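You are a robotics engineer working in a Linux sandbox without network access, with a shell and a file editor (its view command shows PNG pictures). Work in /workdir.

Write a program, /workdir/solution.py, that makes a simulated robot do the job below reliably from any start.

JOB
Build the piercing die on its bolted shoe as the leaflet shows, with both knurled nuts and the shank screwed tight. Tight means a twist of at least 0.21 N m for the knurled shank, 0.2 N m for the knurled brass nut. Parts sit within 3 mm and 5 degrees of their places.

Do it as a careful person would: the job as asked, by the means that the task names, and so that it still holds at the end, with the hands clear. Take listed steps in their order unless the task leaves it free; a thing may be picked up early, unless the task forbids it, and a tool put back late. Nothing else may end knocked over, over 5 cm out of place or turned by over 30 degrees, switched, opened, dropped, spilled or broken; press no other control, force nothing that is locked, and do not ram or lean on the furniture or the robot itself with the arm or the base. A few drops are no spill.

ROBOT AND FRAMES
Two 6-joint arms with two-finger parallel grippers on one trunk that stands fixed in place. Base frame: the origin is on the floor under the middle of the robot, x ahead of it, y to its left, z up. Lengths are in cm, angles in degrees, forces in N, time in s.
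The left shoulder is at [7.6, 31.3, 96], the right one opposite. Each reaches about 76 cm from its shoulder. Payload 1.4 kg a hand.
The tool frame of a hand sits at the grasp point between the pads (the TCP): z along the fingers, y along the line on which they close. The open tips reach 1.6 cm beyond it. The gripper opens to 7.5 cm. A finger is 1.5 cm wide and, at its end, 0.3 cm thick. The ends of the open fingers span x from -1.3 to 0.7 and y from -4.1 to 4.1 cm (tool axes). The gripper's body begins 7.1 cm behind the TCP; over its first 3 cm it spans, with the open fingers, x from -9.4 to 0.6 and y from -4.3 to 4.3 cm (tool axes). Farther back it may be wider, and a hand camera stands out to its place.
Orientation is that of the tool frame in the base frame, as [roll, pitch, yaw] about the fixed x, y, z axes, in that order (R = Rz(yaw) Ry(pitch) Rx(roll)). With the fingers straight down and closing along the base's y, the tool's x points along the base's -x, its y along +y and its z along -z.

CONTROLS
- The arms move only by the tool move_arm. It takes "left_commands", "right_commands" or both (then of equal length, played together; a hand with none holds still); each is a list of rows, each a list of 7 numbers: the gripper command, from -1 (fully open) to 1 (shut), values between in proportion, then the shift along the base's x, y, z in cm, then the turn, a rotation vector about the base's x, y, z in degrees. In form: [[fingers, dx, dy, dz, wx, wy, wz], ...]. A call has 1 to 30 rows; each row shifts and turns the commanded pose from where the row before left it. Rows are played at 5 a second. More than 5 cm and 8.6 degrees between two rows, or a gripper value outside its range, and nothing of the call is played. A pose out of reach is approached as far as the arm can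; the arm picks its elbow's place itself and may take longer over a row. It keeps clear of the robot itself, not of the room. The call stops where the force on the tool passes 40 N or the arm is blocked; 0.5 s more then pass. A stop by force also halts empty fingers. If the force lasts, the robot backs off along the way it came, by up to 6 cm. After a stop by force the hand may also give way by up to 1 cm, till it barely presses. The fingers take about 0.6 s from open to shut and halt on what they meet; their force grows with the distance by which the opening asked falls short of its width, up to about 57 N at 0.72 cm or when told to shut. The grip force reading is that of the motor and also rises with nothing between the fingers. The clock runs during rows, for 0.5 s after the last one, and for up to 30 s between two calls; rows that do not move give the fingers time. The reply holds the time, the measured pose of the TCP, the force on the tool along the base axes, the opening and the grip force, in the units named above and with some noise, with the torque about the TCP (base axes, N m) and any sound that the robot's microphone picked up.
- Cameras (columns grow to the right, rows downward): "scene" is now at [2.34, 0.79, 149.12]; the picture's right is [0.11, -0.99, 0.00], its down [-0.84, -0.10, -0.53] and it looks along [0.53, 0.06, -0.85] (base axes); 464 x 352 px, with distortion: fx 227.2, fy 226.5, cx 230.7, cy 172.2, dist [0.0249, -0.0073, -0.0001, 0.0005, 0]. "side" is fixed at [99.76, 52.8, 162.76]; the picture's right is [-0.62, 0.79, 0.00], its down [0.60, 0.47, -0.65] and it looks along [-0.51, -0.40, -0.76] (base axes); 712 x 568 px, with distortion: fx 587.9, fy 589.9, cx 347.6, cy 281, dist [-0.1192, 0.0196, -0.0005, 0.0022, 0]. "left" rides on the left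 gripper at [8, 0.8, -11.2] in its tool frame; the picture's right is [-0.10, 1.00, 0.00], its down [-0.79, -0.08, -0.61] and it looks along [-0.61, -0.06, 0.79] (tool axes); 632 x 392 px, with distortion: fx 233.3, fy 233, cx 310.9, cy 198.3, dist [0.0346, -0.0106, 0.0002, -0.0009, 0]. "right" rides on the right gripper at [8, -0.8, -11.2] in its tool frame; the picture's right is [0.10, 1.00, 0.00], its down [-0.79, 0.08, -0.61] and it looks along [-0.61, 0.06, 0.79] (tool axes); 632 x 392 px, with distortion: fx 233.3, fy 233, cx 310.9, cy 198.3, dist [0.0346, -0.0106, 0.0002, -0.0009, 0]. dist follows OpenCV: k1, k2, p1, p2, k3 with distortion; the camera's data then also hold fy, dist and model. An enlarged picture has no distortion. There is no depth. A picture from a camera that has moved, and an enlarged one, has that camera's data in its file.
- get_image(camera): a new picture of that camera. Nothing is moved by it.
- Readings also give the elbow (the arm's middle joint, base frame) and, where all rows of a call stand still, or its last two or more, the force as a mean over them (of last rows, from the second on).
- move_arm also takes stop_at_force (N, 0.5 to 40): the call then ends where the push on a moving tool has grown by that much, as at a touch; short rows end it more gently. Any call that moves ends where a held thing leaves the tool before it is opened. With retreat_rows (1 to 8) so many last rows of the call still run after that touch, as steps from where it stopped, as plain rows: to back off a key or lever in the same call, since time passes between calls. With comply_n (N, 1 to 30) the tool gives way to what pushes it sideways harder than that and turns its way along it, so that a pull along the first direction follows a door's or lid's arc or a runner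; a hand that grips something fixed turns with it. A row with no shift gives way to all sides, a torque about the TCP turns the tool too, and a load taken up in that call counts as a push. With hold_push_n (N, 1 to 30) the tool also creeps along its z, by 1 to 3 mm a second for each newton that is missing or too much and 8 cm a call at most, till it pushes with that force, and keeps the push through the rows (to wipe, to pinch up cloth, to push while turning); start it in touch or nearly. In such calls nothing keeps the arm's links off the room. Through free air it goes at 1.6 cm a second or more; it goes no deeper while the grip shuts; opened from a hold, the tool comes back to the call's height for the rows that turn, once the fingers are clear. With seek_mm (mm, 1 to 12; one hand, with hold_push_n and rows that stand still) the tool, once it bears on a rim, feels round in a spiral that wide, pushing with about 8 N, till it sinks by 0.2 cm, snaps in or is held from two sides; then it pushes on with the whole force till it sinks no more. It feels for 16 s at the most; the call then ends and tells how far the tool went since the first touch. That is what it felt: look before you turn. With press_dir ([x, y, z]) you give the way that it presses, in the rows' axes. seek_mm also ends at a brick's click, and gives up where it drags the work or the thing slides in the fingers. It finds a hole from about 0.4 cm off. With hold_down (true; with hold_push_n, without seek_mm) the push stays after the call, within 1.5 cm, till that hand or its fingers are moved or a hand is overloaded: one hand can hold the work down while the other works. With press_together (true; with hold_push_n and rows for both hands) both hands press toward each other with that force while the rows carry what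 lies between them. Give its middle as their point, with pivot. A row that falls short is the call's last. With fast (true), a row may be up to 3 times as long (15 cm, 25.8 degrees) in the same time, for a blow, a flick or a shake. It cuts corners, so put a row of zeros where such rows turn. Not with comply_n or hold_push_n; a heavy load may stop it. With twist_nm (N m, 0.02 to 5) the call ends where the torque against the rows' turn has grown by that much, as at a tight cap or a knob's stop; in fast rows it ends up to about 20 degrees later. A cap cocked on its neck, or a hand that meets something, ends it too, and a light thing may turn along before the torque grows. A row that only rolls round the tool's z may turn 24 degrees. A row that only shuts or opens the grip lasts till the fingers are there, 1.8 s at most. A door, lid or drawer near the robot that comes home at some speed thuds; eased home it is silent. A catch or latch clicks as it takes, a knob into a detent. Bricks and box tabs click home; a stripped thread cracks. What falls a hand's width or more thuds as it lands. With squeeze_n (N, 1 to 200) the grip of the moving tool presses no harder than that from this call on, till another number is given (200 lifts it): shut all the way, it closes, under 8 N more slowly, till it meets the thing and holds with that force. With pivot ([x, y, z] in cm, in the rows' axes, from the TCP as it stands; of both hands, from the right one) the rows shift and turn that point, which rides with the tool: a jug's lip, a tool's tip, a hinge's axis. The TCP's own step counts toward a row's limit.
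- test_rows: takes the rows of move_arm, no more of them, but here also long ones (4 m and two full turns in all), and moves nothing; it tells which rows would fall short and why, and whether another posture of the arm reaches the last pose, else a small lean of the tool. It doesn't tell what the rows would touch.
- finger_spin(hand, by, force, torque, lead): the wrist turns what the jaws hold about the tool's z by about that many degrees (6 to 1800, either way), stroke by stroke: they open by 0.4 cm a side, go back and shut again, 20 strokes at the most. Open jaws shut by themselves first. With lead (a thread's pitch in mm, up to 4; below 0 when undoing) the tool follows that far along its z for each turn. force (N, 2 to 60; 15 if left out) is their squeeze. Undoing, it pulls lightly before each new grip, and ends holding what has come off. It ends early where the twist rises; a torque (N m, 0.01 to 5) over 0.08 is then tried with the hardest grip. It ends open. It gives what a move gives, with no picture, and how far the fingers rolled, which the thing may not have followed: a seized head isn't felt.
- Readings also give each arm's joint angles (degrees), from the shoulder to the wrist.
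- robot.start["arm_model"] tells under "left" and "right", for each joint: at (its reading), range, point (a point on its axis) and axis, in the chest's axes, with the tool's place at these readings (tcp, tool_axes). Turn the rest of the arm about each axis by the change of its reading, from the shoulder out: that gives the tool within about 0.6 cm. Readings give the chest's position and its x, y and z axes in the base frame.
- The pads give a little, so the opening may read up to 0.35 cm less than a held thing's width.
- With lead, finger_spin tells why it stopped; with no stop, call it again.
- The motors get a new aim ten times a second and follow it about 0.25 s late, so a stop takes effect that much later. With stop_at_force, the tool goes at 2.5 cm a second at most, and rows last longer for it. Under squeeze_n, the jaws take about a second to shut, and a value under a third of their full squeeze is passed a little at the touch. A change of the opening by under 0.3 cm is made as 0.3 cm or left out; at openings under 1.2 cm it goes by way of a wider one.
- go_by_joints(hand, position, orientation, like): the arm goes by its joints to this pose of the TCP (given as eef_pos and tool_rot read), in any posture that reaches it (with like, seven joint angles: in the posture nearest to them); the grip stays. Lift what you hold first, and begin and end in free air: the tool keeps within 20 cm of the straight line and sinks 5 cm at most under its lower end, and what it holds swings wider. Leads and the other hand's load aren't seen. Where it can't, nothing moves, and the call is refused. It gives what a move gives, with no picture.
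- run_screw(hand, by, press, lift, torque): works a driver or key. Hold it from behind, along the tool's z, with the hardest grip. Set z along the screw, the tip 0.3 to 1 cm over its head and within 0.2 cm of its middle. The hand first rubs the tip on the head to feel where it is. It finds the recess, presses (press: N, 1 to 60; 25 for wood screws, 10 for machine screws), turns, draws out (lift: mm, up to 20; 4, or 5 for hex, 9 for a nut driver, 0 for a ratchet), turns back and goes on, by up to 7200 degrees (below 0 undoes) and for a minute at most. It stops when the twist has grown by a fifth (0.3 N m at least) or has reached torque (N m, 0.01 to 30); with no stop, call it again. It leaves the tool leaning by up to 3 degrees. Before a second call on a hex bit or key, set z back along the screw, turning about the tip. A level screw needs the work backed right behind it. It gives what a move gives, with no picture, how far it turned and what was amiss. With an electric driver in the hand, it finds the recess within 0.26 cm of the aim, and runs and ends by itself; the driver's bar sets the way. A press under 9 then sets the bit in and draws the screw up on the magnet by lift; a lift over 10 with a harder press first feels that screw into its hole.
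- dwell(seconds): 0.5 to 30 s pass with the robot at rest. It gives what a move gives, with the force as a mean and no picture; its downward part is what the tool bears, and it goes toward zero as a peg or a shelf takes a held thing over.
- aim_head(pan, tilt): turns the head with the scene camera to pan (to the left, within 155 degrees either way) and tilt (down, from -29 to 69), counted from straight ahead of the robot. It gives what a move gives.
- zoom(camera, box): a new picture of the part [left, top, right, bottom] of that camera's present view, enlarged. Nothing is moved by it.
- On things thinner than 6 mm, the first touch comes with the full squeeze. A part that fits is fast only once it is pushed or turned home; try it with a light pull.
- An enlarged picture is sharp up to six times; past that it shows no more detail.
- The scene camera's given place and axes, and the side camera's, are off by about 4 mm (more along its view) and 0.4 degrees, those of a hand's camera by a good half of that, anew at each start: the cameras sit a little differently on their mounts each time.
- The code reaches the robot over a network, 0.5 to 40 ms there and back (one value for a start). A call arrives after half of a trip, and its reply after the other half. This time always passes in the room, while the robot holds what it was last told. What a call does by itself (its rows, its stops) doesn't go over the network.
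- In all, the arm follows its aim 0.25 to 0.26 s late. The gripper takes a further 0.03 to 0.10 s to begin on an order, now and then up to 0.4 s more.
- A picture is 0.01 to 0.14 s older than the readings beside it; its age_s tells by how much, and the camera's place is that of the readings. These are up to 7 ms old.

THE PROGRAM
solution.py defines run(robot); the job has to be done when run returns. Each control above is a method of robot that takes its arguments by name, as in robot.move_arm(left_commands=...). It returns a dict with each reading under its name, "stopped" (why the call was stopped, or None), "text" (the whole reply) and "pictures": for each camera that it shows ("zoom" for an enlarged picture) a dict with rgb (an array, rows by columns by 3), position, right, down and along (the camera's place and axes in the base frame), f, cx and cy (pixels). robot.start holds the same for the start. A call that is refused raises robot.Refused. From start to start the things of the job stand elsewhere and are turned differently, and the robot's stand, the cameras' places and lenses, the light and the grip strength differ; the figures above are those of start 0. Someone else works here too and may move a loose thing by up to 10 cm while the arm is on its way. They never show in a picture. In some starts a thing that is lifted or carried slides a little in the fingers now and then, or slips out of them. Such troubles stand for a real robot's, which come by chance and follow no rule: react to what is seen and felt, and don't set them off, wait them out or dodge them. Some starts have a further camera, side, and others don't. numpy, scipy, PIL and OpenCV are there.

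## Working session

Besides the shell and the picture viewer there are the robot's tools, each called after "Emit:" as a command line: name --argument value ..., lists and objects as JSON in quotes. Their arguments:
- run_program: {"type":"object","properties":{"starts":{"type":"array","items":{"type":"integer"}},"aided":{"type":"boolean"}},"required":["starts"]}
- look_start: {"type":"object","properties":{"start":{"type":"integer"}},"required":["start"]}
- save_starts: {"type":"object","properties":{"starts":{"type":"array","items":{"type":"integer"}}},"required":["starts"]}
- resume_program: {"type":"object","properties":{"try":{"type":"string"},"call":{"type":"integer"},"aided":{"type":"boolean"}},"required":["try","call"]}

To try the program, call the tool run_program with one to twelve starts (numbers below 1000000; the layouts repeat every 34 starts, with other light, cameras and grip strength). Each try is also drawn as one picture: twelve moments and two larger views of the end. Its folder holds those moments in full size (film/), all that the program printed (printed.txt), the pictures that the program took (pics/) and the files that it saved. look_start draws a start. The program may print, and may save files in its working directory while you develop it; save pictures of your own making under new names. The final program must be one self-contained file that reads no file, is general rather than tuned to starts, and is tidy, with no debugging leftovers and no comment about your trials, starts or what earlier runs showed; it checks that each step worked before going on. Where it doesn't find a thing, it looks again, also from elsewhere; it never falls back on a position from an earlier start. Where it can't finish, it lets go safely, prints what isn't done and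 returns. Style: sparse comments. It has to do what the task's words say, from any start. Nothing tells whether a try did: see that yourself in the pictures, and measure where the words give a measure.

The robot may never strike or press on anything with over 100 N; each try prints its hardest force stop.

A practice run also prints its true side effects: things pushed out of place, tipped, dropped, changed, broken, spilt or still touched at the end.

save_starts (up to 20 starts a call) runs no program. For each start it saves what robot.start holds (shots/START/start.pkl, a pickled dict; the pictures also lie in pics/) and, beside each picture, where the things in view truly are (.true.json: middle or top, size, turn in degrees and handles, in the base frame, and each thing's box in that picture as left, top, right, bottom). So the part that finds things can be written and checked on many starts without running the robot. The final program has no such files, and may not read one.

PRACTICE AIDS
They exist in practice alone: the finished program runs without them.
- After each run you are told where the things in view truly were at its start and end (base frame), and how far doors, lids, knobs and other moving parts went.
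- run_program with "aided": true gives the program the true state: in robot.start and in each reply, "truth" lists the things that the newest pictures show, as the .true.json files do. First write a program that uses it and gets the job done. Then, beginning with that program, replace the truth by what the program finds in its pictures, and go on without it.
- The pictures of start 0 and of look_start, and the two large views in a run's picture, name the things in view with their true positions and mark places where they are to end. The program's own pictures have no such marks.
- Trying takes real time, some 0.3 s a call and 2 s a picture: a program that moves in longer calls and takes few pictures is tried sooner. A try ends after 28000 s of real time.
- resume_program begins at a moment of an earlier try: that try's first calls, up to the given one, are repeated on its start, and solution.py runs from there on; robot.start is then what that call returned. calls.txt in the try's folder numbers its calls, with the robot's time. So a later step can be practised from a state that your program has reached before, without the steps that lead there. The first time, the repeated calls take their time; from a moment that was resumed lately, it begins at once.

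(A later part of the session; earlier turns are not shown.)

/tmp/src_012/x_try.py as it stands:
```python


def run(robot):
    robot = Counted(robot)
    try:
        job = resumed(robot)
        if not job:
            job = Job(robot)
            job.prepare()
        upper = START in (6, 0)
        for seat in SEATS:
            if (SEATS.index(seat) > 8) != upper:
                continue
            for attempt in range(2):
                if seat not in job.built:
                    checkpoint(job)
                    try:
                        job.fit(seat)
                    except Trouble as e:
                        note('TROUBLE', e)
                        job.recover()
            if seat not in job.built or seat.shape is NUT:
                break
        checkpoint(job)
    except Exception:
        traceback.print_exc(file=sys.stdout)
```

```bash
cd /workdir; cat src/f_plan.py
```

```text
# ---------------------------------------------------------------- planning

MARGINS = (0, .2, .4, .6, 1., 1.6, 2.4)
TIGHTNESS = np.array([np.inf, 10, 5, 2.5, 1.3, .5, .15, 0])
EYE = np.array([8, 0, -11.2])
DETOUR = 3.5
STROKE_STEP = 4

# One carry: the part is taken at the pose `start`, with the tool at `grasp` in its frame, and brought to the pose `end`.
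Carry = namedtuple('Carry', 'cost arm grasp start end final')


def spaced(a, b, step):
    return np.linspace(a, b, int((b - a) / step) + 2)


@lru_cache
def hand_cloud(opening):
    """Points on the hand, its camera and the wrist (tool frame), and the room that each should keep beneath it."""
    points = []
    for z in (1.6, 1.2, .6, -.2, -1.3, -2.3, -3.3, -4.2, -5, -5.8):
        xs = spaced(Finger.back(z) + .05, .6, .5 if z > 0 else 1.1)
        points += [(x, side * (opening / 2 + u), z) for x in xs for u in (0, Finger.thickness(z)) for side in (1, -1)]
    half = max(4.6, opening / 2 + 3.2)
    points += [(x, y, -6.1) for x in spaced(-9.8, 1, 1.4) for y in spaced(-half, half, 1.4)]
    points += [(x, y, -8.8) for x in (-9.8, 1) for y in spaced(-half, half, 1.4)]
    points += [(x, y, z) for x, z in ((3, -12), (5, -11.5), (7, -10.3), (8.5, -10.3), (9.6, -11.5), (9.6, -13.5)) for y in (-2, 0, 2)]
    points += [(7.5 * np.cos(a) - 4.4, 7.5 * np.sin(a), z) for a in np.arange(0, 6.2, .4) for z in (-15, -22)]
    points = np.array(points)
    return points, .02 + .055 * (TIP - points[:, 2])


def placed(T, P):
    return P @ np.swapaxes(T[..., :3, :3], -1, -2) + T[..., None, :3, 3]


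class Room:
    """Height maps of the things on the table, widened by each margin, and a side from which hands should come by choice."""

    def __init__(self, bodies, favour=np.zeros(3)):
        heights, self.favour = relief(bodies), favour
        (x0, x1), (y0, y1) = cells(np.array([[-10, -41], [14, 41.]]))
        heights[x0:x1, y0:y1] = 92
        self.maps = [cv2.dilate(heights, disc(margin / CELL)) for margin in MARGINS]

    def gap(self, P, margin=-1):
        return P[..., 2] - self.maps[margin][cells(P)]

    def clearance(self, T, opening):
        """How many of the margins the hand keeps in each of the poses T."""
        cloud, sink = hand_cloud(round(opening, 1))
        kept = np.zeros(len(T), int)
        for first in range(0, len(T), 500):
            rows = np.arange(first, min(first + 500, len(T)))
            P = placed(T[rows], cloud)
            at, z = np.ravel_multi_index(cells(P), CELLS), P[..., 2] - sink
            for k in reversed(range(len(MARGINS))):
                free = (z > self.maps[k].take(at)).all(1)
                kept[rows[free]] = k + 1
                rows, at, z = rows[~free], at[~free], z[~free]
        return kept

    def hidden(self, T, point):
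        """The share of the way from a point to the hand's camera that is barred."""
        way = placed(T, EYE[None]) - point
        return (self.gap(point + np.linspace(.12, .8, 14)[:, None] * way, 1) < 0).mean(-1)


def upright_grasp(tip, tilt):
    """A hold from above on a part's axis, with the lowest corner of the fingers at a height."""
    cross, sine = np.clip(tilt / 45, -.3, .42), np.sin(np.radians(tilt))
    height = tip + max((.6 - cross) * sine, -(.55 + cross) * sine)
    return frame(height * Z) @ hinge(1, -tilt) @ DOWN @ frame((-cross, 0, -TIP))


def cross_grasp(shape, tilt):
    """A hold on a turned part that lies on its side."""
    grip = shape.grip
    height = max((grip.low + grip.high) / 2, grip.high - 1.3)
    bite = min(.5, apply(shape.lying, height * Z)[2] - .35)
    return frame(height * Z) @ hinge(1, -tilt) @ DOWN @ frame((.1 * bite, 0, bite - TIP))


def grasps_of(shape, fallen):
    grasps = [upright_grasp(shape.grip.tip, tilt) for tilt in range(-30, 51, 5)]
    # The camera has to see past the block to the end of the shoe, and both ends of the holder.
    if shape is BLOCK:
        grasps = [shifted(G, -2 * X) for G in grasps]
    if shape is HOLDER:
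        grasps = [hinge(2, yaw) @ G for yaw in range(45, 136, 15) for G in grasps]
    if fallen:
        grasps += [cross_grasp(shape, side * tilt) for tilt in range(35, 146, 5) for side in (1, -1)]
    cloud, sink = hand_cloud(round(shape.grip.width + 1.2, 1))
    body = Shape('', [Round([(0, shape.grip.width / 2), (shape.high[2], shape.grip.width / 2)])]) if shape.round else shape
    return np.array([G for G in grasps if (body.distance(apply(G, cloud)) > sink).all()])


def is_lying(pose):
    return abs(pose[2, 2]) < .6


def equivalents(shape, pose, rolls=(0,)):
    """The poses that look like this one and in which the fingers close level, or rolled by so much around a lying part."""
    if not shape.round:
        return pose @ hinge(2, np.array([0, 180]))
    if is_lying(pose):
        level = frame(pose[:3, 3], turn(Z * heading(pose[:3, 2])) @ turn(Y * angle(Z, pose[:3, 2])))
        poses = level @ hinge(2, np.add.outer([0, 180], rolls).ravel())
    else:
        poses = frame(pose[:3, 3], None if pose[2, 2] > 0 else turn(180 * Y)) @ hinge(2, np.arange(0, 360, 12))
    if shape in REVERSIBLE:
        poses = np.concatenate([poses, poses @ frame(shape.high[2] * Z) @ hinge(1, 180)])
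        poses = poses[poses[:, 2, 2] > -.6]
    return poses


def strain(arm, T, rise=0.0):
    """How hard it is for an arm to take the poses T and to rise from them."""
    low, high = arm.joints_for(T), arm.joints_for(shifted(T, rise * Z))
    left = np.minimum(slack(low), slack(high))
    return np.where(left > 0, 3 * np.maximum(1 - left / 10, 0) ** 2 + np.maximum(45 - low[..., 2], 0) / 15, np.inf)


class Station:
    """A place where a part is taken or set down, with the cost of each arm and grasp there."""

    def __init__(self, room, arms, grasps, poses, opening, rise=5, easy_tilt=30, extra=0.0, sight=None):
        self.poses = poses
        T = poses[:, None] @ grasps
        tilt = np.degrees(np.arccos(np.clip(-T[..., 2, 2], -1, 1)))
        cost = np.where(tilt < 62, (tilt / easy_tilt) ** 2, np.inf) + (T[..., 2, 1] / .3) ** 2 + np.reshape(extra, (-1, 1))
        cost = np.array([cost + norm(room.favour) - T[..., :3, 0] @ room.favour + strain(arm, T, rise) for arm in arms])
        some = np.isfinite(cost).any(0)
        T = T[some]
        sight = T[:, None, :3, 3] + T[:, None, :3, 2] if sight is None else sight
        cost[:, some] += TIGHTNESS[room.clearance(T, min(opening, WIDEST))] + np.minimum(12 * room.hidden(shifted(T, 2 * Z), sight), 3)
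        self.cost, self.best = cost.min(1), cost.argmin(1)

    def choice(self, other=0.0):
        """The least cost together with other costs, the numbers of its arm and grasp, and the part's pose."""
        total = self.cost + other
        k, g = np.unravel_index(total.argmin(), total.shape)
        return total[k, g], k, g, self.poses[self.best[k, g]]


def free_spots(room, corners, start):
    """Open places on the table: the best of each strip in front of the robot, and one near the part."""
    P = np.stack(np.meshgrid(np.arange(26, 48, 1.), np.arange(-50, 51, 1.), TABLE + .3), -1).reshape(-1, 3)
    reach = cv2.distanceTransform((room.maps[0] < TABLE + .1).astype(np.uint8), cv2.DIST_L2, 5)[cells(P)] * CELL
    reach = np.minimum(reach, [inland(corners, p) - 2 for p in P])
    merit = np.minimum(reach, 11) - .03 * abs(P[:, 0] - 38) - .01 * norm(P - start)
    picks = [np.argmax(np.where(abs(P[:, 1] - y) <= 8, merit, -99)) for y in (-40, -24, -8, 8, 24, 40)]
    return [P[k] - .3 * Z for k in picks if reach[k] > 2.5]


def relay_stations(room, corners, arms, body, grasps, fallen):
    shape, stations, opening = body.shape, [], body.shape.grip.width + 1.2
    for spot in free_spots(room, corners, body.middle):
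        rests = [shifted(rest, spot) for rest in ([flat(0, 0, 0, yaw) for yaw in range(0, 180, 15)] if not shape.round else [
            flat(0, 0, 0, yaw) @ shape.lying for yaw in range(0, 360, 30)] if fallen else [])]
        for rest in rests:
            P = apply(rest, shape.skin[:200])
            if room.maps[4][cells(P)].max() < TABLE + .1 and min(inland(corners, p) for p in P[:20]) > 3:
                stations.append(Station(room, arms, grasps, equivalents(shape, rest), opening))
        if shape.round:
            leans = [0] + ([8, -8, 16, -16] if fallen and shape is SHANK else [])
            poses = [equivalents(shape, frame(spot + Z * shape.high[0] * np.sin(np.radians(abs(lean))))) @ hinge(1, lean) for lean in leans]
            extra = np.repeat(np.square(leans) / 100, len(poses[0])) + 15 * (shape in UNSTEADY)
            stations.append(Station(room, arms, grasps, np.concatenate(poses), opening, extra=extra))
    return stations


def start_station(room, arms, body, grasps):
    return Station(room, arms, grasps, equivalents(body.shape, body.pose, (0, -7, 7, -14, 14, -21, 21)), body.shape.grip.width + 1.2)


def plan_carry(room, corners, arms, body, goal=None, fallen=False):
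    """The first carry of the cheapest way to bring a part to a goal station, or else to any open place."""
    fallen = body.shape.round and (fallen or body.axis[2] < .6)
    grasps = grasps_of(body.shape, fallen)
    start, end = start_station(room, arms, body, grasps), goal(grasps) if goal else None
    if np.isinf(start.cost.min()):
        return None

    def link(a, b, rest=0.0):
        cost, k, g, pose = a.choice(b.cost)
        return Carry(cost + rest, arms[k], grasps[g], pose, b.poses[b.best[k, g]], b is end)

    options = [link(start, end)] if end else []
    if not end or options[0].cost > start.cost.min() + end.cost.min() + DETOUR:
        relays = relay_stations(room, corners, arms, body, grasps, fallen)
        rests = np.array([DETOUR + link(relay, end).cost if end else 0.0 for relay in relays])
        if end and relays:
            costs = np.array([relay.cost.ravel() for relay in relays])
            hops = np.array([(costs + cost).min(1) for cost in costs]) + DETOUR
            for _ in range(2):
                rests = np.minimum(rests, (hops + rests).min(1))
        options += [link(start, relay, rest) for relay, rest in zip(relays, rests)]
    best = min(options, key=lambda carry: carry.cost, default=None)
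    if body.shape in UNSTEADY and not fallen and (not best or best.cost > 15):
        return plan_carry(room, corners, arms, body, goal, True)
    return best if best and np.isfinite(best.cost) else None


def pushed(body, point, way):
    """The poses through which a part slides while a point of it is pushed along a way."""
    poses, point, step, spread = [body.pose], apply(inv(body.pose), point), way / 6, body.shape.radius ** 2 / 3.5
    for _ in range(6):
        middle = apply(poses[-1], body.shape.middle)
        lever = (apply(poses[-1], point) - middle) * (1, 1, 0)
        shift = (spread * step + lever * (lever @ step)) / (spread + lever @ lever)
        poses.append(nudged(poses[-1], np.r_[shift, np.degrees(np.cross(lever, shift)) / spread], middle))
    return np.array(poses)


def plan_shove(room, full_room, corners, arms, body):
    """The arm, and the first and last pose of its shut fingers, that push a part to where it is easiest to take."""
    P, grasps, options = body.points(), grasps_of(body.shape, body.axis[2] < .6), []
    cloud, floor = hand_cloud(0)[0], P[:, 2].min()
    for way in hinge(2, np.arange(0, 360, 30))[:, :3, 0]:
        aside = (P - body.middle) @ np.cross(Z, way)
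        for share in (0,) if body.shape.round and not is_lying(body.pose) else (-.65, 0, .65):
            row = P[abs(aside - share * aside.max()) < .4]
            point = row[(row @ way).argmin()] * (1, 1, 0) + floor * Z
            for length in (3.5, 6):
                slid = pushed(body, point, way * length)
                swept = placed(slid, body.shape.skin[:100]).reshape(-1, 3)
                crowded = np.mean(room.maps[0][cells(swept)] > floor + .3)
                if crowded > .03 or min(inland(corners, p) for p in swept[-20:]) < 2:
                    continue
                after = min(start_station(room, arms, Body(body.shape, slid[-1]), grasps).cost.min(), 20 + nearness(arms, slid[-1]))
                for arm in arms:
                    toward = flat(*point + .3 * Z, heading(point - base_of(arm.side)))
                    T = np.array([toward @ hinge(1, -lean) @ hinge(2, roll) @ DOWN @ frame(-TIP * Z)
                                  for lean in range(0, 46, 15) for roll in range(-90, 91, 45)])
                    T[:, 2, 3] += floor + .3 - placed(T, cloud)[..., 2].min(1)
                    first = np.concatenate([shifted(T, -way * back) for back in (1.3, 2.2)])
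                    last = np.tile(shifted(T, way * (length - .7)), (2, 1, 1))
                    cost = strain(arm, first, 3) + strain(arm, last, 3) + 4 * (1 + first[:, 2, 2])
                    if np.isfinite(cost).any():
                        cost += TIGHTNESS[full_room.clearance(first, 0)] + TIGHTNESS[room.clearance(last, 0)]
                        cost += TIGHTNESS[room.clearance((first + last) / 2, 0)]
                        options.append((cost.min() + after + 200 * crowded + .1 * length, arm, first[cost.argmin()], last[cost.argmin()]))
    best = min(options, key=lambda option: option[0], default=[np.inf])
    return best[1:] if np.isfinite(best[0]) else None


def nearness(arms, pose):
    return min(abs(norm((pose[:3, 3] - base_of(arm.side))[:2]) - 40) for arm in arms)


def lifted(arm, q, level, inward=0.0):
    """The joints with the tool raised to a level: straight up as far as they reach, then by the shoulder."""
    T = arm.pose_at(q)
    out = (T[:3, 3] - base_of(arm.side)) * (1, 1, 0)
    way = Z * max(level - T[2, 3], 0) - unit(out) * np.clip(norm(out) - 35, 0, inward)
    for step in arm.joints_for(np.array([shifted(T, way * share) for share in np.linspace(.1, 1, 10)])):
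        if slack(step) < min(slack(q), 0) - .5:
            break
        q = step
    return q - np.eye(6)[1] * np.degrees(max(level - arm.pose_at(q)[2, 3], 0) / norm(out))


def route(room, arm, goal, opening):
    """Corners in joint space of the lowest way to a goal on which the hand and its load stay well clear."""
    cloud, sink = hand_cloud(round(opening, 1))
    if arm.held:
        load = apply(arm.in_hand, arm.held.shape.skin[:200])
        cloud, sink = np.vstack([cloud, load]), np.r_[sink, np.zeros(len(load))]
    options = []
    lowest = min(arm.pose[2, 3], arm.pose_at(goal)[2, 3])
    for inward in (0, 10):
        for level in np.arange(lowest, 109, 2.):
            corners = [arm.q, lifted(arm, arm.q, level, inward), lifted(arm, goal, level, inward), goal]
            across = np.linspace(*corners[1:3], int(abs(corners[2] - corners[1]).max() / 2.5) + 2)
            ends = np.vstack([np.linspace(*corners[:2], 5), np.linspace(*corners[2:], 5)])
            lack = max(2 - (room.gap(placed(arm.pose_at(across), cloud)) - sink).min(), 0)
            lack += max(-(room.gap(placed(arm.pose_at(ends), cloud), 2) - sink).min(), 0)
            options.append((round(lack, 1), len(options), corners))
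            if lack == 0:
                return corners
    return min(options)[2]


def seat_station(room, arms, seat, pose):
    """The station at a seat, whose pose is given, as a function of the grasps."""
    poses = equivalents(seat.shape, shifted(pose, seat.drop * Z))
    rise = seat.entry - seat.z - seat.drop + 2
    return lambda grasps: Station(room, arms, grasps, poses, seat.shape.grip.width + .7, rise, 20,
                                  sight=pose[:3, 3] + Z * (seat.entry - seat.z + .5))


def viewpoints(room, arm, point, distances, slant=38):
    """Joints from which a hand's camera looks at a point, so many degrees off the fingers' way: one for each of three sides."""
    found, sight = [], turn(-Y * slant) @ Z
    for spin in np.array([-55, 0, 55]) * arm.side:
        poses = np.array([flat(*point, heading(point - base_of(arm.side)) + spin) @ hinge(1, -tilt) @ DOWN @ frame(-EYE - far * sight)
                          for far in distances for tilt in (-10, 0, 10, 20, 30)])
        joints = arm.joints_for(poses)
        fine = (slack(joints) > 5) & (poses[:, 2, 3] > TABLE + 11) & (room.clearance(shifted(poses, -3 * Z), WIDEST) > 6)
        found += list(joints[fine][:1])
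    return found


def stroke_poses(room, arm, body, tip, opening):
    """The longest clockwise run of tool poses around an upright part, with the finger tips at a height on it."""
    options = []
    for tilt in range(15, 36, 5):
        yaws = heading(body.position - base_of(arm.side)) + np.arange(120, -121, -STROKE_STEP)
        poses = frame(body.position) @ hinge(2, yaws) @ upright_grasp(tip, tilt)
        joints = arm.joints_for(poses)
        fine = (slack(joints) > 1) & (joints[:, 2] > 26) & (room.clearance(poses, opening) > 0)
        run = max(np.split(np.arange(len(fine)), np.flatnonzero(~fine)), key=len)[1:]
        options.append((len(run) - tilt / 4, tilt, poses[run]))
    return max(options)[2]
```

```bash
cd /workdir; cat src/g_job.py
```

```text
# ---------------------------------------------------------------- the job

def strictness(along, about, R=np.eye(3)):
    """Weights for a miss of pose, from what may be left along (cm) and about (degrees) the axes R."""
    return np.kron(np.eye(2), R.T) / np.r_[along, about][:, None]


def level_axes(pose):
    """Level axes whose y is the line on which the fingers close."""
    return turn(Z * (heading(pose[:3, 1]) - 90))


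class Bench:
    """What is known to be on the table, and the ways of finding out."""

    def __init__(self, robot):
        self.robot = robot
        self.arms = [Arm(robot, 'left'), Arm(robot, 'right')]
        self.shoe = self.corners = None
        # A pending part is on its seat, but not yet known to be home. Ghosts are finds that a closer look refuted.
        self.fixtures, self.loose, self.built, self.pending, self.ghosts = [], [], {}, None, []
        self.favour = np.zeros(3)

    @property
    def assembly(self):
        return [self.shoe, *self.built.values()]

    def things(self, without=None):
        return [b for b in [*self.assembly, self.pending, *self.fixtures, *self.loose] if b and b is not without]

    def room(self, without=None):
        return Room(self.things(without), self.favour)

    def near(self, body, distance=14):
        return [b for b in self.things(body) if norm(b.middle - body.middle) < b.shape.radius + distance]

    def missing(self):
        wanted = [seat.shape for seat in SEATS if seat not in self.built]
        for body in filter(None, [*self.loose, self.pending]):
            wanted.remove(body.shape)
        return wanted

    def seat_pose(self, seat, like=None):
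        pose = self.shoe.pose @ frame((seat.x, 0, seat.z))
        return pose if like is None else min(equivalents(seat.shape, pose), key=lambda T: abs(T - like).sum())

    # ------------------------------------------------------------ getting about

    def travel(self, arm, goal, opening=None):
        for other in self.arms:
            if other is not arm:
                self.park(other)
        corners = route(self.room(), arm, goal, max(arm.opening, opening or 0))
        if opening is not None:
            arm.set_opening(opening)
        if not arm.follow(arm.sweep(corners)):
            raise Trouble('the arm was stopped on its way')

    def hover(self, arm, pose, height, opening=None):
        self.travel(arm, lifted(arm, arm.joints_for(pose), pose[2, 3] + height), opening)

    def park(self, arm):
        if not arm.parked:
            arm.follow(arm.sweep(route(self.room(), arm, arm.home, arm.opening)))

    # ------------------------------------------------------------ looking over the table

    def prepare(self):
        for arm in self.arms:
            self.park(arm)
            arm.find_fingers()
            note('mount', arm.mount[:3, 3])  # dev
        for pan, tilt in ((0, 57), (10, 52), (-10, 61)):
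            overview = take_overview(self.robot, pan, tilt)
            self.corners, leaflet = overview.corners, overview.leaflet()
            known = [leaflet] if leaflet else []
            known += find_parts(overview, known, [SHOE, RACK] + [seat.shape for seat in SEATS])
            trace('survey', overview, known)  # dev
            self.fixtures = [b for b in known if b.shape in (LEAFLET, RACK)]
            self.loose = [b for b in known if b.shape.grip]
            self.shoe = next((Body(SHOE, b.pose) for b in known if b.shape is SHOE), None)
            if self.shoe and not self.missing():
                break
        if not self.shoe:
            raise Trouble('the shoe was not found')
        self.loose += find_parts(overview, self.things(), self.missing(), True)
        for arm in self.arms:
            self.get_bearings(arm)

    def get_bearings(self, arm):
        """Learns how an arm's readings err, from views of the shoe."""
        for joints in viewpoints(self.room(), arm, self.shoe.middle, (24, 28, 32)):
            self.travel(arm, joints, WIDEST)
            view = arm.picture(self.shoe.points(200), 4)
            hand = arm.hand(view)
            score = lock_on(view, self.assembly, [hand], hand)
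            refine([view], self.assembly, [hand], (2, 1.5), hand)
            note('bearings %s %.2f' % (arm.name, score), offset(hand), np.sqrt(np.diag(hand.give)))  # dev
            trace('bearings', view, self.assembly, hand)  # dev
            if score > .5:
                arm.learn(hand)

    def survey(self):
        """Looks over the table again, for what has moved or fallen."""
        for arm in self.arms:
            self.park(arm)
        overview = take_overview(self.robot)
        self.loose = [body for body in self.loose if overview.confirms(body, self.near(body))]
        note('survey for', [s.name for s in self.missing()])  # dev
        self.loose += find_parts(overview, self.things(), self.missing(), True, self.ghosts)
        trace('survey', overview, self.things())  # dev

    def look_around(self, shape, first):
        """Seeks a part with the hands' cameras, outward from a place."""
        grid = [np.array([x, y, TABLE]) for x in (32, 47, 62) for y in self.shoe.position[1] + np.arange(-48, 49, 24)]
        for place in [first * (1, 1, 0) + TABLE * Z] + sorted(grid, key=lambda p: norm(p - first)):
            arm = min(self.arms, key=lambda arm: norm(place - base_of(arm.side)))
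            for joints in viewpoints(self.room(), arm, place, (34, 40), 14)[1:2]:
                self.travel(arm, joints, WIDEST)
                view = arm.picture(place[None], 10)
                hand = arm.hand(view)
                if lock_on(view, [Body(b.shape, b.pose) for b in self.things() if b.shape is not LEAFLET], [hand], hand) < .4:
                    hand.move_to(arm.pose)
                overview = Overview([view])
                overview.keep_to(self.corners)
                self.loose += find_parts(overview, self.things(), [s for s in self.missing() if s is shape], True)
                trace('around', view, self.things())  # dev
            if shape not in self.missing():
                return

    # ------------------------------------------------------------ looking closely

    def fit_loose(self, arm, view, body, pose, stray):
        """Fits a loose part from a pose, and the hand with it. Returns how well, the part's pose and the hand."""
        trial, lying = Body(body.shape, pose), is_lying(pose)
        perched = trial.points(300)[:, 2].min() > TABLE + .25
        lean = 1.5 if body.shape in (PILLAR, PUNCH) and not lying else 3 if perched and lying else .7 if perched else .2
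        spin = 0 if body.shape.round and not lying else 1 + 10 * stray
        trial.loosen(leeway((stray, stray, .04 + .3 * stray * (perched and lying)), (lean, lean, spin)))
        view.pose = arm.pose @ arm.mount
        hand = arm.hand(view)
        others = [hand, *self.near(body)]
        score = lock_on(view, [trial], others, hand)
        refine([view], [trial], others, (2, 1.5), hand)
        note('  look %s %.2f' % (body.name, score), 'body', offset(trial), 'hand', offset(hand))  # dev
        trace('look', view, [trial], *others)  # dev
        return score, trial.pose, hand

    def look_at(self, arm, body, stray):
        """Finds a loose part in a new picture. Returns how it has to be moved, or None if it lies otherwise than was planned."""
        view, start = arm.picture(body.points(200), .8 + 3 * stray), body.pose
        fits = [self.fit_loose(arm, view, body, start, stray)]
        if fits[0][0] < .65:
            view.pose = arm.pose @ arm.mount
            levels = {TABLE, round(body.points(300)[:, 2].min(), 1)}
            rests = [shifted(rest, (*(body.middle - apply(rest, body.shape.middle))[:2], z))
                     for rests in rests_of(body.shape, True) for rest in rests for z in levels]
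            fits += [self.fit_loose(arm, view, body, pose, .2) for pose in likeliest(view, body.shape, rests, 3)]
        score, pose, hand = max(fits, key=lambda fit: fit[0] + .08 * (fit is fits[0]))
        if score < .45:
            self.loose.remove(body)
            self.ghosts.append(body)
            raise Trouble(f'the {body.name} is not where it was')
        arm.learn(hand)
        body.pose = pose
        change = difference(start, pose, body.shape.middle)
        return pose @ inv(start) if norm(change[:3]) < 1.5 and norm(change[3:]) < 15 else None

    def look_in_hand(self, arm, view, others):
        held = arm.held
        pivot, R = apply(inv(held.pose), arm.pose[:3, 3] + arm.pose[:3, 2]), level_axes(arm.pose)
        fits, start = [], held.pose
        for slip in (1, 3, 7):
            held.pose = start
            spin = 0 if held.shape.round and not is_lying(start) else slip * (1.5 if held.shape is HOLDER else .7)
            held.loosen(leeway((.12 * slip, .06, .12 * slip), (.7, 1.2 * slip, spin), R), pivot)
            fits.append((lock_on(view, [held], others) - .01 * slip, held.pose))
            if fits[-1][0] > .7:
                break
        score, held.pose = max(fits, key=lambda fit: fit[0])
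        held.expected = held.expected if len(fits) == 1 else held.pose
        if score < .42:
            trace('lost', view, [held], *others)  # dev
            held.pose = start
            raise Trouble(f'the {held.name} was not seen in the hand')
        return score

    def locate_hand(self, arm, views, others):
        """Fits the hand against the assembly, with more leeway if need be."""
        for seat, body in self.built.items():
            lean = .8 if body.shape is PILLAR else .2
            body.loosen(leeway((.05, .05, .02), (lean, lean, 0 if body.shape.round else .4)), 1.2 * Z)
            body.expected = self.seat_pose(seat, body.pose)
        before = [body.pose for body in self.assembly]
        for extra in (0, 1):
            hand = arm.hand(*views)
            hand.give = hand.give + extra * leeway(.4, .8)
            score = lock_on(views[-1], self.assembly, [hand, *others], hand)
            if score > (.4 if extra else .6):
                return hand
            note('  poor lock %.2f' % score)  # dev
            trace('poor', views[-1], self.assembly, hand, *others)  # dev
            hand.move_to(arm.pose)
            for body, pose in zip(self.assembly, before):
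                body.pose = pose
        raise Trouble('the assembly was not recognised')

    def look_at_seat(self, arm, seat):
        """Fits the held part and the hand against the assembly."""
        held = arm.held
        P = held.points(300)
        mouth = apply(self.shoe.pose, (seat.x, 0, seat.entry))
        views = [arm.picture(np.vstack([P, mouth]), .6)] if held.shape.round else []
        around = self.shoe.points(400)
        views.append(arm.picture(np.vstack([P, around[norm((around - mouth)[:, :2]) < (7 if held.shape.round else 12)]]), .8))
        own = self.look_in_hand(arm, views[0], [arm.hand(), *self.assembly])
        hand = self.locate_hand(arm, views, [held])
        refine(views, [held, *self.assembly], [hand], (4, 3, 2, 1.5), hand)
        note('  seat look %.2f %.2f %.2f' % (own, agreement(views[0], [held], [hand, *self.assembly]), agreement(views[-1], self.assembly, [hand, held])), 'held', offset(held), 'hand', offset(hand))  # dev
        for view in views: trace('seat', view, [held, *self.assembly], hand)  # dev
        arm.in_hand = inv(hand.pose) @ held.pose
        arm.learn(hand)

    def measure(self, arm, seat, heights, enough):
        """How far above its seat the pending part is, sought about some heights; None if it is not seen there."""
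        body, start, fits = self.pending, self.pending.pose, []
        home, around = self.seat_pose(seat, start), self.shoe.points(400)
        P = apply(home, body.shape.skin[:200])
        view = arm.picture(np.vstack([P, P + max(heights) * Z, around[norm((around - body.position)[:, :2]) < 5]]), .8)
        body.pose = shifted(home, heights[0] * Z)
        hand = self.locate_hand(arm, [view], [body])
        for height in heights:
            body.pose = shifted(home, height * Z)
            body.loosen(leeway((.06, .06, .4), (1, 1, 0 if body.shape.round else .5)))
            score = lock_on(view, [body], [hand, *self.assembly])
            miss = difference(home, body.pose, body.shape.middle)
            fits.append((score * (miss[2] > -.3 and norm(miss[:2]) < .3), body.pose, body.expected))
            if fits[-1][0] > .8:
                break
        score, body.pose, body.expected = max(fits, key=lambda fit: fit[0])
        refine([view], [body, *self.assembly], [hand], (3, 2, 1.5), hand)
        note('  check %s %.2f' % (body.name, score), difference(home, body.pose), 'hand', offset(hand))  # dev
        trace('check', view, [body, *self.assembly], hand)  # dev
        arm.learn(hand)
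        if score < enough:
            body.pose = start
            return None
        rim = P if not body.shape.round else apply(home, np.zeros((1, 3)))
        return (apply(body.pose @ inv(home), rim) - rim)[:, 2].max()

    def check(self, seat):
        """How far above its seat the pending part is. Looks from other sides if need be."""
        place = self.seat_pose(seat)[:3, 3]
        heights = [0, *np.arange(min(self.pending.position[2] - place[2], seat.entry - seat.z), .3, -1.5), seat.entry - seat.z - .3]
        stands = [(arm, None) for arm in self.arms if norm(arm.pose[:2, 3] - place[:2]) < 8]
        arm = min(self.arms, key=lambda arm: norm(place - base_of(arm.side)))
        stands += [(arm, joints) for joints in viewpoints(self.room(), arm, self.pending.middle, (20, 24, 28), 30)]
        for arm, joints in stands:
            if joints is not None:
                self.travel(arm, joints, WIDEST)
            with suppress(Trouble):
                height = self.measure(arm, seat, heights, .55)
                if height is not None:
                    return height
        self.pending = None
        raise Trouble(f'the {seat.shape.name} is not at its seat')
```

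```bash
cd /workdir; cat src/h_job.py src/dev_main.py src/x_try.py
```

```text
class Job(Bench):
    """The handling of the parts."""

    # ------------------------------------------------------------ taking and setting down

    def widest_opening(self, body, pose):
        """The opening that leaves the fingers the most room, both to a part and to the things around it."""
        room, width = self.room(body), body.shape.grip.width
        return max(np.minimum(width + np.array([3, 2, 1.2, .8]), WIDEST),
                   key=lambda w: min((w - width) / 2, np.r_[-1, MARGINS][room.clearance(pose[None], w)[0]]) + .01 * w * (w < width + 1.3))

    def take(self, body, carry):
        """Grips and lifts a part, unless it turns out to lie otherwise than was planned."""
        arm, shape, goal = carry.arm, body.shape, carry.start @ carry.grasp
        opening = max(self.widest_opening(body, goal), shape.grip.width + 1.2)
        cloud, sink = hand_cloud(WIDEST)
        close = min(body.points()[:, 2].max() - apply(goal, TIP * Z)[2] + .9, 2.4)
        above = max(-(self.room().gap(apply(goal, cloud)) - sink).min() + 2.5, close + 1.5)
        self.hover(arm, goal, above, WIDEST)
        arm.set_opening(opening)
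        for height in [above] + [4.5] * int(above > 7.5) + [close]:
            if height < above:
                arm.glide(shifted(goal, height * Z), 2.5)
            change = self.look_at(arm, body, .6 if height == above else .1)
            if change is None:
                return False
            goal = change @ goal
        R, spare, spin = level_axes(goal), (opening - shape.grip.width) / 2, 3 if shape.round else 1.5
        arm.trim(shifted(goal, close * Z), strictness((.3, .25 * spare, .6), (1.5, 2, spin), R), TIP * Z, 2)
        arm.glide(goal, .8, touching=True)
        arm.trim(goal, strictness((.2, .15, .12), (1.5, 2, spin), R), TIP * Z, 3)
        note('  before grip', difference(goal, arm.pose, TIP * Z))  # dev
        arm.work_fingers(0)
        note('  gripped', arm.opening, arm.reply[arm.name + '_grasp_force'], difference(goal, arm.pose, TIP * Z))  # dev
        if not -.45 < arm.opening - shape.grip.width < .25:
            self.withdraw(arm, body, opening)
            raise Trouble(f'the fingers missed the {body.name}')
        found = inv(arm.pose) @ goal @ inv(carry.grasp)
        pads = apply(inv(found), Z) * (shape in (BLOCK, STRIPPER), 0, 1)
        across = found[:3, 1] if shape in (BLOCK, STRIPPER) else np.cross(found[:3, 2], np.cross(Y, found[:3, 2]))
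        squared = nudged(found, np.r_[0, 0, 0, turn_of(swing(across * np.sign(across[1]), Y))], apply(found, pads))
        arm.held, arm.in_hand = body, shifted(squared, -Y * apply(squared, pads)[1])
        self.loose.remove(body)
        arm.bear(shape.weight)
        if not arm.glide(shifted(arm.pose, 3.2 * Z), 1.2, touching=shape in (PILLAR, PUNCH)):
            raise Trouble(f'the {body.name} could not be lifted')
        return True

    def let_go(self, arm):
        body = arm.held
        arm.bear(0.0)
        arm.held = None
        self.withdraw(arm, body, self.widest_opening(body, arm.pose))

    def withdraw(self, arm, body, opening=None):
        level = arm.pose[2, 3] + max(body.points()[:, 2].max() - apply(arm.pose, TIP * Z)[2] + 1.2, 2)
        for _ in range(2):
            if arm.pose[2, 3] < level - .7:
                arm.follow(arm.sweep([arm.q, lifted(arm, arm.q, arm.pose[2, 3] + 1.2), lifted(arm, arm.q, level)]), opening=opening)

    def set_down(self, arm, end):
        body = arm.held
        self.hover(arm, end @ inv(arm.in_hand), 3)
        with suppress(Trouble):
            self.look_in_hand(arm, arm.picture(body.points(200), 1.2), [arm.hand()])
        arm.in_hand = inv(arm.pose) @ body.pose
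        goal = end @ inv(arm.in_hand)
        arm.glide(shifted(goal, .6 * Z))
        for depth in (.3, .8):
            arm.glide(shifted(goal, -depth * Z), .4, touching=True)
            note('  set down', difference(goal, arm.pose))  # dev
            if arm.pose[2, 3] - goal[2, 3] > .2 - depth:
                break
        place = body.middle
        self.let_go(arm)
        body.pose = end if is_lying(end) or not body.shape.round else flat(*end[:2, 3], TABLE)
        body.pose = shifted(body.pose, (place - apply(end, body.shape.middle)) * (1, 1, 0))
        self.loose.append(body)

    def put_away(self, arm):
        """Sets a held part down on an open place."""
        relays = relay_stations(self.room(), self.corners, [arm], arm.held, inv(arm.in_hand)[None], arm.held.shape.round)
        cost, _, _, end = min((relay.choice() for relay in relays), key=lambda choice: choice[0], default=[np.inf] * 4)
        if np.isinf(cost):
            raise Trouble(f'there is no place to set the {arm.held.name} down')
        self.set_down(arm, end)

    def shove(self, body):
        """Pushes a part that cannot be taken to a better place."""
        plan = plan_shove(self.room(body), self.room(), self.corners, self.arms, body)
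        if not plan:
            raise Trouble(f'the {body.name} is out of reach')
        arm, first, last = plan
        note('SHOVE', body.name, arm.name, first[:3, 3], last[:3, 3], first[:3, 2])  # dev
        self.hover(arm, first, 3, 0)
        for depth in (.6, 1.2):
            arm.glide(shifted(first, -depth * Z), .7, touching=True)
            if arm.pose[2, 3] - first[2, 3] > .25 - depth:
                break
        level = Z * np.clip(arm.pose[2, 3] + .3 - first[2, 3], -.6, .5)
        arm.glide(shifted(first, level))
        arm.glide(shifted(last, level), .5, touching=True)
        arm.glide(shifted(arm.pose, unit(first[:3, 3] - last[:3, 3]) * .5 + 2.5 * Z))
        self.loose.remove(body)
        self.survey()

    # ------------------------------------------------------------ putting parts in

    def mouth(self, seat, like):
        """The pose of a part that just enters its seat, turned like the given pose."""
        guides = [b for b in self.assembly if b.shape is seat.guide]
        if not seat.shape.round and len(guides) == 2:
            a, b = (apply(g.pose, (0, 0, seat.entry + TABLE - g.position[2])) for g in guides)
            place, yaw = (a + b) / 2, heading(a - b)
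        else:
            place = apply(self.shoe.pose, (seat.x, 0, seat.entry))
            guide = min(guides, key=lambda g: norm(g.position - place))
            if guide is not self.shoe:
                own = next(s for s, body in self.built.items() if body is guide)
                place = apply(guide.pose @ inv(self.seat_pose(own, guide.pose)), place)
            yaw = heading(guide.pose[:3, 0])
        turned = heading(like[:3, 0])
        return flat(*place, turned if seat.shape.round else turned + wrap(yaw - turned, 180))

    def aim(self, arm, mouth, height, exact):
        """The pose from which a dip brings the held part into a mouth, and the weights for a miss of it."""
        shape, q = arm.held.shape, arm.joints_for(mouth @ inv(arm.in_hand))
        step, way = arm.shoulder_way(q, arm.in_hand[:3, 3])
        weights = strictness((exact, exact, .35), (1.2, 1.2, 8) if shape.round else (1.2, 1.2, np.degrees(exact / shape.radius) * 1.2))
        return arm.pose_at(q + height * step), weights @ (np.eye(6) - np.outer(way * (1, 1, 0, 1, 1, 1), np.eye(6)[2]))

    def enter(self, arm, seat, like):
        """Dips the held part at the mouth of its seat, and aims anew, till it sinks in."""
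        exact = .03 if seat.shape in (PIN, PUNCH) else .06
        self.travel(arm, arm.joints_for(shifted(self.mouth(seat, like), (2.5 if seat.shape is HOLDER else 1.8) * Z) @ inv(arm.in_hand)))
        self.look_at_seat(arm, seat)
        arm.glide(self.aim(arm, self.mouth(seat, like), .9, exact)[0], 1)
        for attempt in range(10):
            for _ in range(3 if attempt or exact < .05 else 1):
                self.look_at_seat(arm, seat)
                mouth, foot = self.mouth(seat, like), arm.in_hand[:3, 3]
                goal, weights = self.aim(arm, mouth, .75, exact)
                note('  hover', difference(goal, arm.pose, foot), '%.1f' % norm(weights @ difference(arm.pose, goal, foot)))  # dev
                if norm(weights @ difference(arm.pose, goal, foot)) < 1.3:
                    break
                arm.trim(goal, weights, foot, 5)
                note('  steered', difference(goal, arm.pose, foot), '%.1f' % norm(weights @ difference(arm.pose, goal, foot)))  # dev
            for depth in (.7, 1.3):
                arm.dip(arm.held.position[2] - mouth[2, 3] + depth, foot)
                note('  dipped', difference(mouth, arm.held.pose))  # dev
                if arm.held.position[2] - mouth[2, 3] < -.5:
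                    return
            self.look_at_seat(arm, seat)
            miss = difference(self.mouth(seat, like), arm.held.pose)
            note('  probed', miss)  # dev
            if miss[2] < -.45 or seat.shape is SHANK and norm(miss[:2]) < .1 and miss[2] < -.2:
                return
            arm.dip(miss[2] - .75, foot)
        raise Trouble(f'the {seat.shape.name} did not go in')

    def insert(self, arm, seat, like):
        """Brings the held part down to its seat, rocking it where it sticks, and lets it go."""
        body = arm.held
        self.enter(arm, seat, like)
        mouth = self.mouth(seat, like)
        home = shifted(mouth, (seat.z + seat.drop - seat.entry) * Z)
        for press, *rock in ((.1, 0, 0), (.8, 0, 0), (.5, 1.5, 0), (.5, 0, 1.5), (.5, -1.5, 0), (.5, 0, -1.5)):
            if body.position[2] - home[2, 3] > .3:
                pose = nudged(shifted(home, -press * Z), np.r_[0, 0, 0, rock, 0], mouth[:3, 3])
                arm.follow(arm.line(pose @ inv(arm.in_hand), .8, arm.in_hand[:3, 3]), touching=True)
                note('  lowered', difference(home, body.pose), arm.reply['stopped'] or '')  # dev
                if body.position[2] > max(mouth[2, 3] - .6, home[2, 3] + .6):
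                    raise Trouble(f'the {body.name} stuck at the mouth of its seat')
        self.pending = body
        self.let_go(arm)

    def press(self, seat):
        """Presses the pending part down with the finger tips, where it stands highest."""
        body, grip = self.pending, seat.shape.grip
        high_end = 0 if body.shape.round else np.clip(body.pose[2, 0] * 200, -1, 1) * min(.7 * body.shape.high[0], 5)
        home = shifted(self.seat_pose(seat, body.pose), body.pose[:3, 0] * high_end)
        grasps = np.array([upright_grasp(grip.face, tilt) for tilt in range(-10, 31, 5)])
        poses = frame(home[:3, 3]) @ hinge(2, heading(home[:3, 0]) + np.arange(0, 360, 15 if body.shape.round else 90))
        rise = body.position[2] - home[2, 3] + 1.5
        cost, k, g, pose = Station(self.room(body), self.arms, grasps, shifted(poses, .15 * Z), grip.straddle, rise).choice()
        note('  PRESS', cost)  # dev
        if np.isfinite(cost):
            arm, goal = self.arms[k], shifted(pose, -.15 * Z) @ grasps[g]
            self.hover(arm, goal, max(rise, seat.entry - seat.z - grip.face + 1.5), grip.straddle)
            self.measure(arm, seat, [rise - 1.5], .5)
            arm.trim(shifted(goal, (arm.pose[2, 3] - goal[2, 3]) * Z), strictness((.12, .12, .5), (2, 2, 5)), TIP * Z)
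            arm.glide(shifted(goal, -1.2 * Z), .6, touching=True)
            note('  pressed', difference(goal, arm.pose, TIP * Z))  # dev
            self.withdraw(arm, body)
            arm.work_fingers(max(grip.width + 1, 4))

    def screw(self, seat, height):
        """Turns the pending part down by its knurl, stroke by stroke with a light grip, and tight with a firm one."""
        body, knurl = self.pending, 2 * seat.shape.high[0]
        opening, room, heights, firm = knurl + 1.6, self.room(body), [], False
        arm = max(self.arms, key=lambda arm: len(stroke_poses(room, arm, body, .45, opening)) - 6 * arm.parked)
        for stroke in range(40):
            poses = stroke_poses(room, arm, body, max(.45 - height, .1), opening)
            if len(poses) < 10:
                raise Trouble(f'the {body.name} cannot be turned')
            path = arm.joints_for(np.array([shifted(T, -Z * .12 * k / len(poses)) for k, T in enumerate(poses)]))
            if stroke == 0:
                self.hover(arm, poses[0], body.shape.high[2] + .8, opening)
                self.measure(arm, seat, [height], .45)
                arm.glide(poses[0])
            else:
                arm.follow([*path[norm(path - arm.q).argmin():2:-6], path[0]], opening=opening, fast=True)
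            arm.trim(poses[0], strictness((.3, .25, .2), (3, 3, 10), level_axes(poses[0])), TIP * Z, 2)
            seen = self.measure(arm, seat, [height], .45)
            height = height if seen is None else seen
            heights.append(height)
            if height > .13 and len(heights) > 4 and height > heights[-5] - .1:
                self.withdraw(arm, body)
                raise Trouble(f'the {body.name} does not run down its thread')
            firm, torques = firm or height < .03, []
            step = 4 if firm else 14 if height < .12 else len(path)
            for k in range(0, len(path) - 3, step):
                torques.append(arm.twist(path[k:k + step + 1], STROKE_STEP, None if k else 0 if firm else knurl - .25))
                note('  stroke', stroke, k, 'firm' * int(firm), 'torque %.2f' % torques[-1], arm.opening, arm.reply[arm.name + '_grasp_force'], arm.lag)  # dev
                if firm and (torques[-1] > .33 or sum(torque > .25 for torque in torques) > 2):
                    return self.withdraw(arm, body, opening)
                if not firm and torques[-1] > .15:
                    break
            firm = torques[-1] > .15 and height < .3
        raise Trouble(f'the {body.name} did not get tight')

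    # ------------------------------------------------------------ the steps

    def choose(self, seat):
        """The part to take next on the way to filling a seat, and its carry, or None if it cannot be taken."""
        options = []
        for body in [b for b in self.loose if b.shape is seat.shape]:
            for other in self.loose:
                if other.middle[2] > body.middle[2] and other is not body and body.distance(other.points() - .3 * Z).min() < -.1:
                    return other, plan_carry(self.room(other), self.corners, self.arms, other)
            room = self.room(body)
            options.append((body, plan_carry(room, self.corners, self.arms, body, seat_station(room, self.arms, seat, self.seat_pose(seat)))))
        # A part that has fallen onto the assembly goes first.
        return min(options, key=lambda o: (self.shoe.distance(o[0].middle * (1, 1, 0) + Z * (TABLE + .5)) > 0, o[1].cost if o[1] else np.inf))

    def bring(self, seat):
        for _ in range(10):
            body, carry = self.choose(seat)
            if not carry:
                self.shove(body)
                continue
            note(body.name.upper(), seat.x, carry.arm.name, 'cost %.1f' % carry.cost, 'tilt %.0f' % heading((-carry.grasp[2, 2], carry.grasp[0, 2])), body.position, body.axis, 'final' if carry.final else carry.end[:3, 3])  # dev
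            if self.take(body, carry):
                if carry.final:
                    return self.insert(carry.arm, seat, carry.end)
                self.set_down(carry.arm, carry.end)
        raise Trouble(f'the {seat.shape.name} could not be brought to its seat')

    def fit(self, seat, mishap):
        if seat.shape in self.missing() and not self.pending:
            self.look_around(seat.shape, mishap)
        if not self.pending and seat.shape in self.missing():
            self.pending = Body(seat.shape, self.seat_pose(seat))
        if not self.pending:
            self.bring(seat)
        height = self.check(seat)
        checkpoint(self)  # dev
        if seat.shape in THREADED and height < seat.entry - seat.z - .2:
            self.screw(seat, height)
            height = self.check(seat)
        for limit in (.2, .25) * (seat.shape not in THREADED):
            if height > limit:
                self.press(seat)
                height = self.check(seat)
        if height > .33:
            if seat.shape not in THREADED or height > seat.drop:
                self.loose.append(self.pending)
                self.pending = None
            raise Trouble(f'the {seat.shape.name} stands {10 * height:.0f} mm high')
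        self.built[seat], self.pending = self.pending, None

    def free_hands(self):
        for arm in self.arms:
            if arm.held:
                self.put_away(arm)
            elif arm.opening > .25 and arm.reply[arm.name + '_grasp_force'] > 5:
                arm.work_fingers(arm.opening + 1.4)
            self.park(arm)

    def build(self):
        for seat in SEATS:
            mishap = self.shoe.position
            for attempt in range(10):
                self.favour = turn(Z * 140 * attempt) @ X * (attempt > 1)
                try:
                    if attempt:
                        self.free_hands()
                        self.survey()
                    if seat not in self.built:
                        self.fit(seat, mishap)
                    checkpoint(self)  # dev
                    break
                except Exception as trouble:
                    print(f'{seat.shape.name}: {trouble}')
                    note('TROUBLE', '' if isinstance(trouble, Trouble) else traceback.format_exc())  # dev
                    mishap = next((arm.pose[:3, 3] for arm in self.arms if not arm.parked), mishap)
            else:
                raise Trouble(f'the {seat.shape.name} could not be fitted')


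def run(robot):
    job = Job(robot)
    try:
        job.prepare()
        job.build()
    except Exception as trouble:
        print(f'Stopped: {trouble}')
    for _ in range(3):
        with suppress(Exception):
            job.free_hands()
    undone = [seat.shape.name for seat in SEATS if seat not in job.built]
    print('Not done: ' + ', '.join(undone) if undone else 'The die is built, with both nuts and the shank tight.')


import os, sys, pickle, time, traceback
sys.stdout = open('log.txt', 'w', buffering=1)
np.set_printoptions(precision=2, suppress=True, linewidth=200)
DEV = dict(calls=0, t=0.0, n=0, pics=0)
SH = {s.name: s for s in (SHOE, RACK, LEAFLET, BLOCK, STRIPPER, HOLDER, BUTTON, PIN, SPACER, NUT, PILLAR, SPRING, BUSH, PUNCH, DISC, SHANK)}
os.makedirs('tr', exist_ok=True)
START = int(os.getcwd().split('start')[-1].split('_')[0])


def note(*a):
    print('%d %.0f' % (DEV['calls'], DEV['t']), *a)


def trace(tag, view, bodies, *others):
    im = view.rgb.copy()
    for b in bodies:
        P, _ = outline(view, b, [*bodies, *others], 5)
        for u, v in view.project(apply(b.pose, P)) if len(P) else []:
            im[int(round(v)), int(round(u))] = (255, 0, 255)
    name = 'tr/%04d_%s' % (DEV['calls'], tag)
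    while os.path.exists(name + '.jpg'): name += '_'
    cv2.imwrite(name + '.jpg', im[..., ::-1], [cv2.IMWRITE_JPEG_QUALITY, 92])
    pack = lambda b: (b.name, b.pose, b.give, b.expected, b.pivot, b.shape.solids[0].half * 2 if b.name == 'hand' else 0)
    pickle.dump(dict(png=cv2.imencode('.webp', view.rgb, [cv2.IMWRITE_WEBP_QUALITY, 97])[1], f=view.f, centre=view.centre, pose=view.pose,
                     bodies=[pack(b) for b in bodies], others=[pack(b) for b in others]), open(name + '.pkl', 'wb'))


class Counted:
    Refused = None

    def __init__(self, robot):
        self.robot, self.start, self.Refused = robot, robot.start, robot.Refused

    def __getattr__(self, name):
        def call(**kw):
            t0 = time.time()
            r = getattr(self.robot, name)(**kw)
            DEV.setdefault('real', {}).setdefault(name, []).append(time.time() - t0)
            DEV['calls'] += 1
            DEV['t'] = r.get('t', DEV['t'])
            if 't' in r:
                pickle.dump((name, kw, {k: v for k, v in r.items() if k not in ('pictures', 'arm_model')}), open('moves.pkl', 'ab'))
                DEV['last'] = {k: v for k, v in r.items() if k != 'pictures'}
            if r.get('stopped') or 'out of reach' in r.get('text', '') or 'sound' in r.get('text', '').lower() or 'hear' in r.get('text', '').lower():
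                note('   >>', name, r.get('stopped'), '|', ' / '.join(l for l in r['text'].split('\n') if not l.startswith(('left_', 'right_', 'chest', 'head', 't:')))[:500])
            return r
        return call


def checkpoint(job):
    import io
    class P(pickle.Pickler):
        def persistent_id(self, o):
            if isinstance(o, Shape) and o.name in SH: return ('shape', o.name)
            if isinstance(o, Seat): return ('seat', SEATS.index(o))
            if isinstance(o, Counted): return ('robot', '')
            if isinstance(o, type) and globals().get(o.__name__) is o and o.__module__ == Job.__module__: return ('class', o.__name__)
    os.makedirs('state', exist_ok=True)
    P(open('state/%d.pkl' % DEV['calls'], 'wb')).dump((job, dict(DEV)))
    note('checkpoint', {k: (len(v), round(sum(v))) for k, v in DEV.get('real', {}).items()}, 'cpu %.0f' % time.process_time())


def resumed(robot):
    if robot.start['t'] < .01:
        return None
    class U(pickle.Unpickler):
        def persistent_load(self, p):
            return {'shape': SH.get, 'seat': lambda k: SEATS[k], 'robot': lambda k: robot, 'class': globals().get}[p[0]](p[1])
    job, dev = U(open(open('/workdir/resume.txt').read().strip(), 'rb')).load()
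    DEV.update(dev)
    for arm in job.arms:
        note('resumed', robot.start['t'], dev['t'], robot.start.get(arm.name + '_eef_pos'), dev['last'][arm.name + '_eef_pos'])
    return job


_run = run


def run(robot):
    robot = Counted(robot)
    job = resumed(robot)
    if not job:
        return _run(robot)
    try:
        job.build()
        job.free_hands()
    except Exception:
        traceback.print_exc(file=sys.stdout)
```

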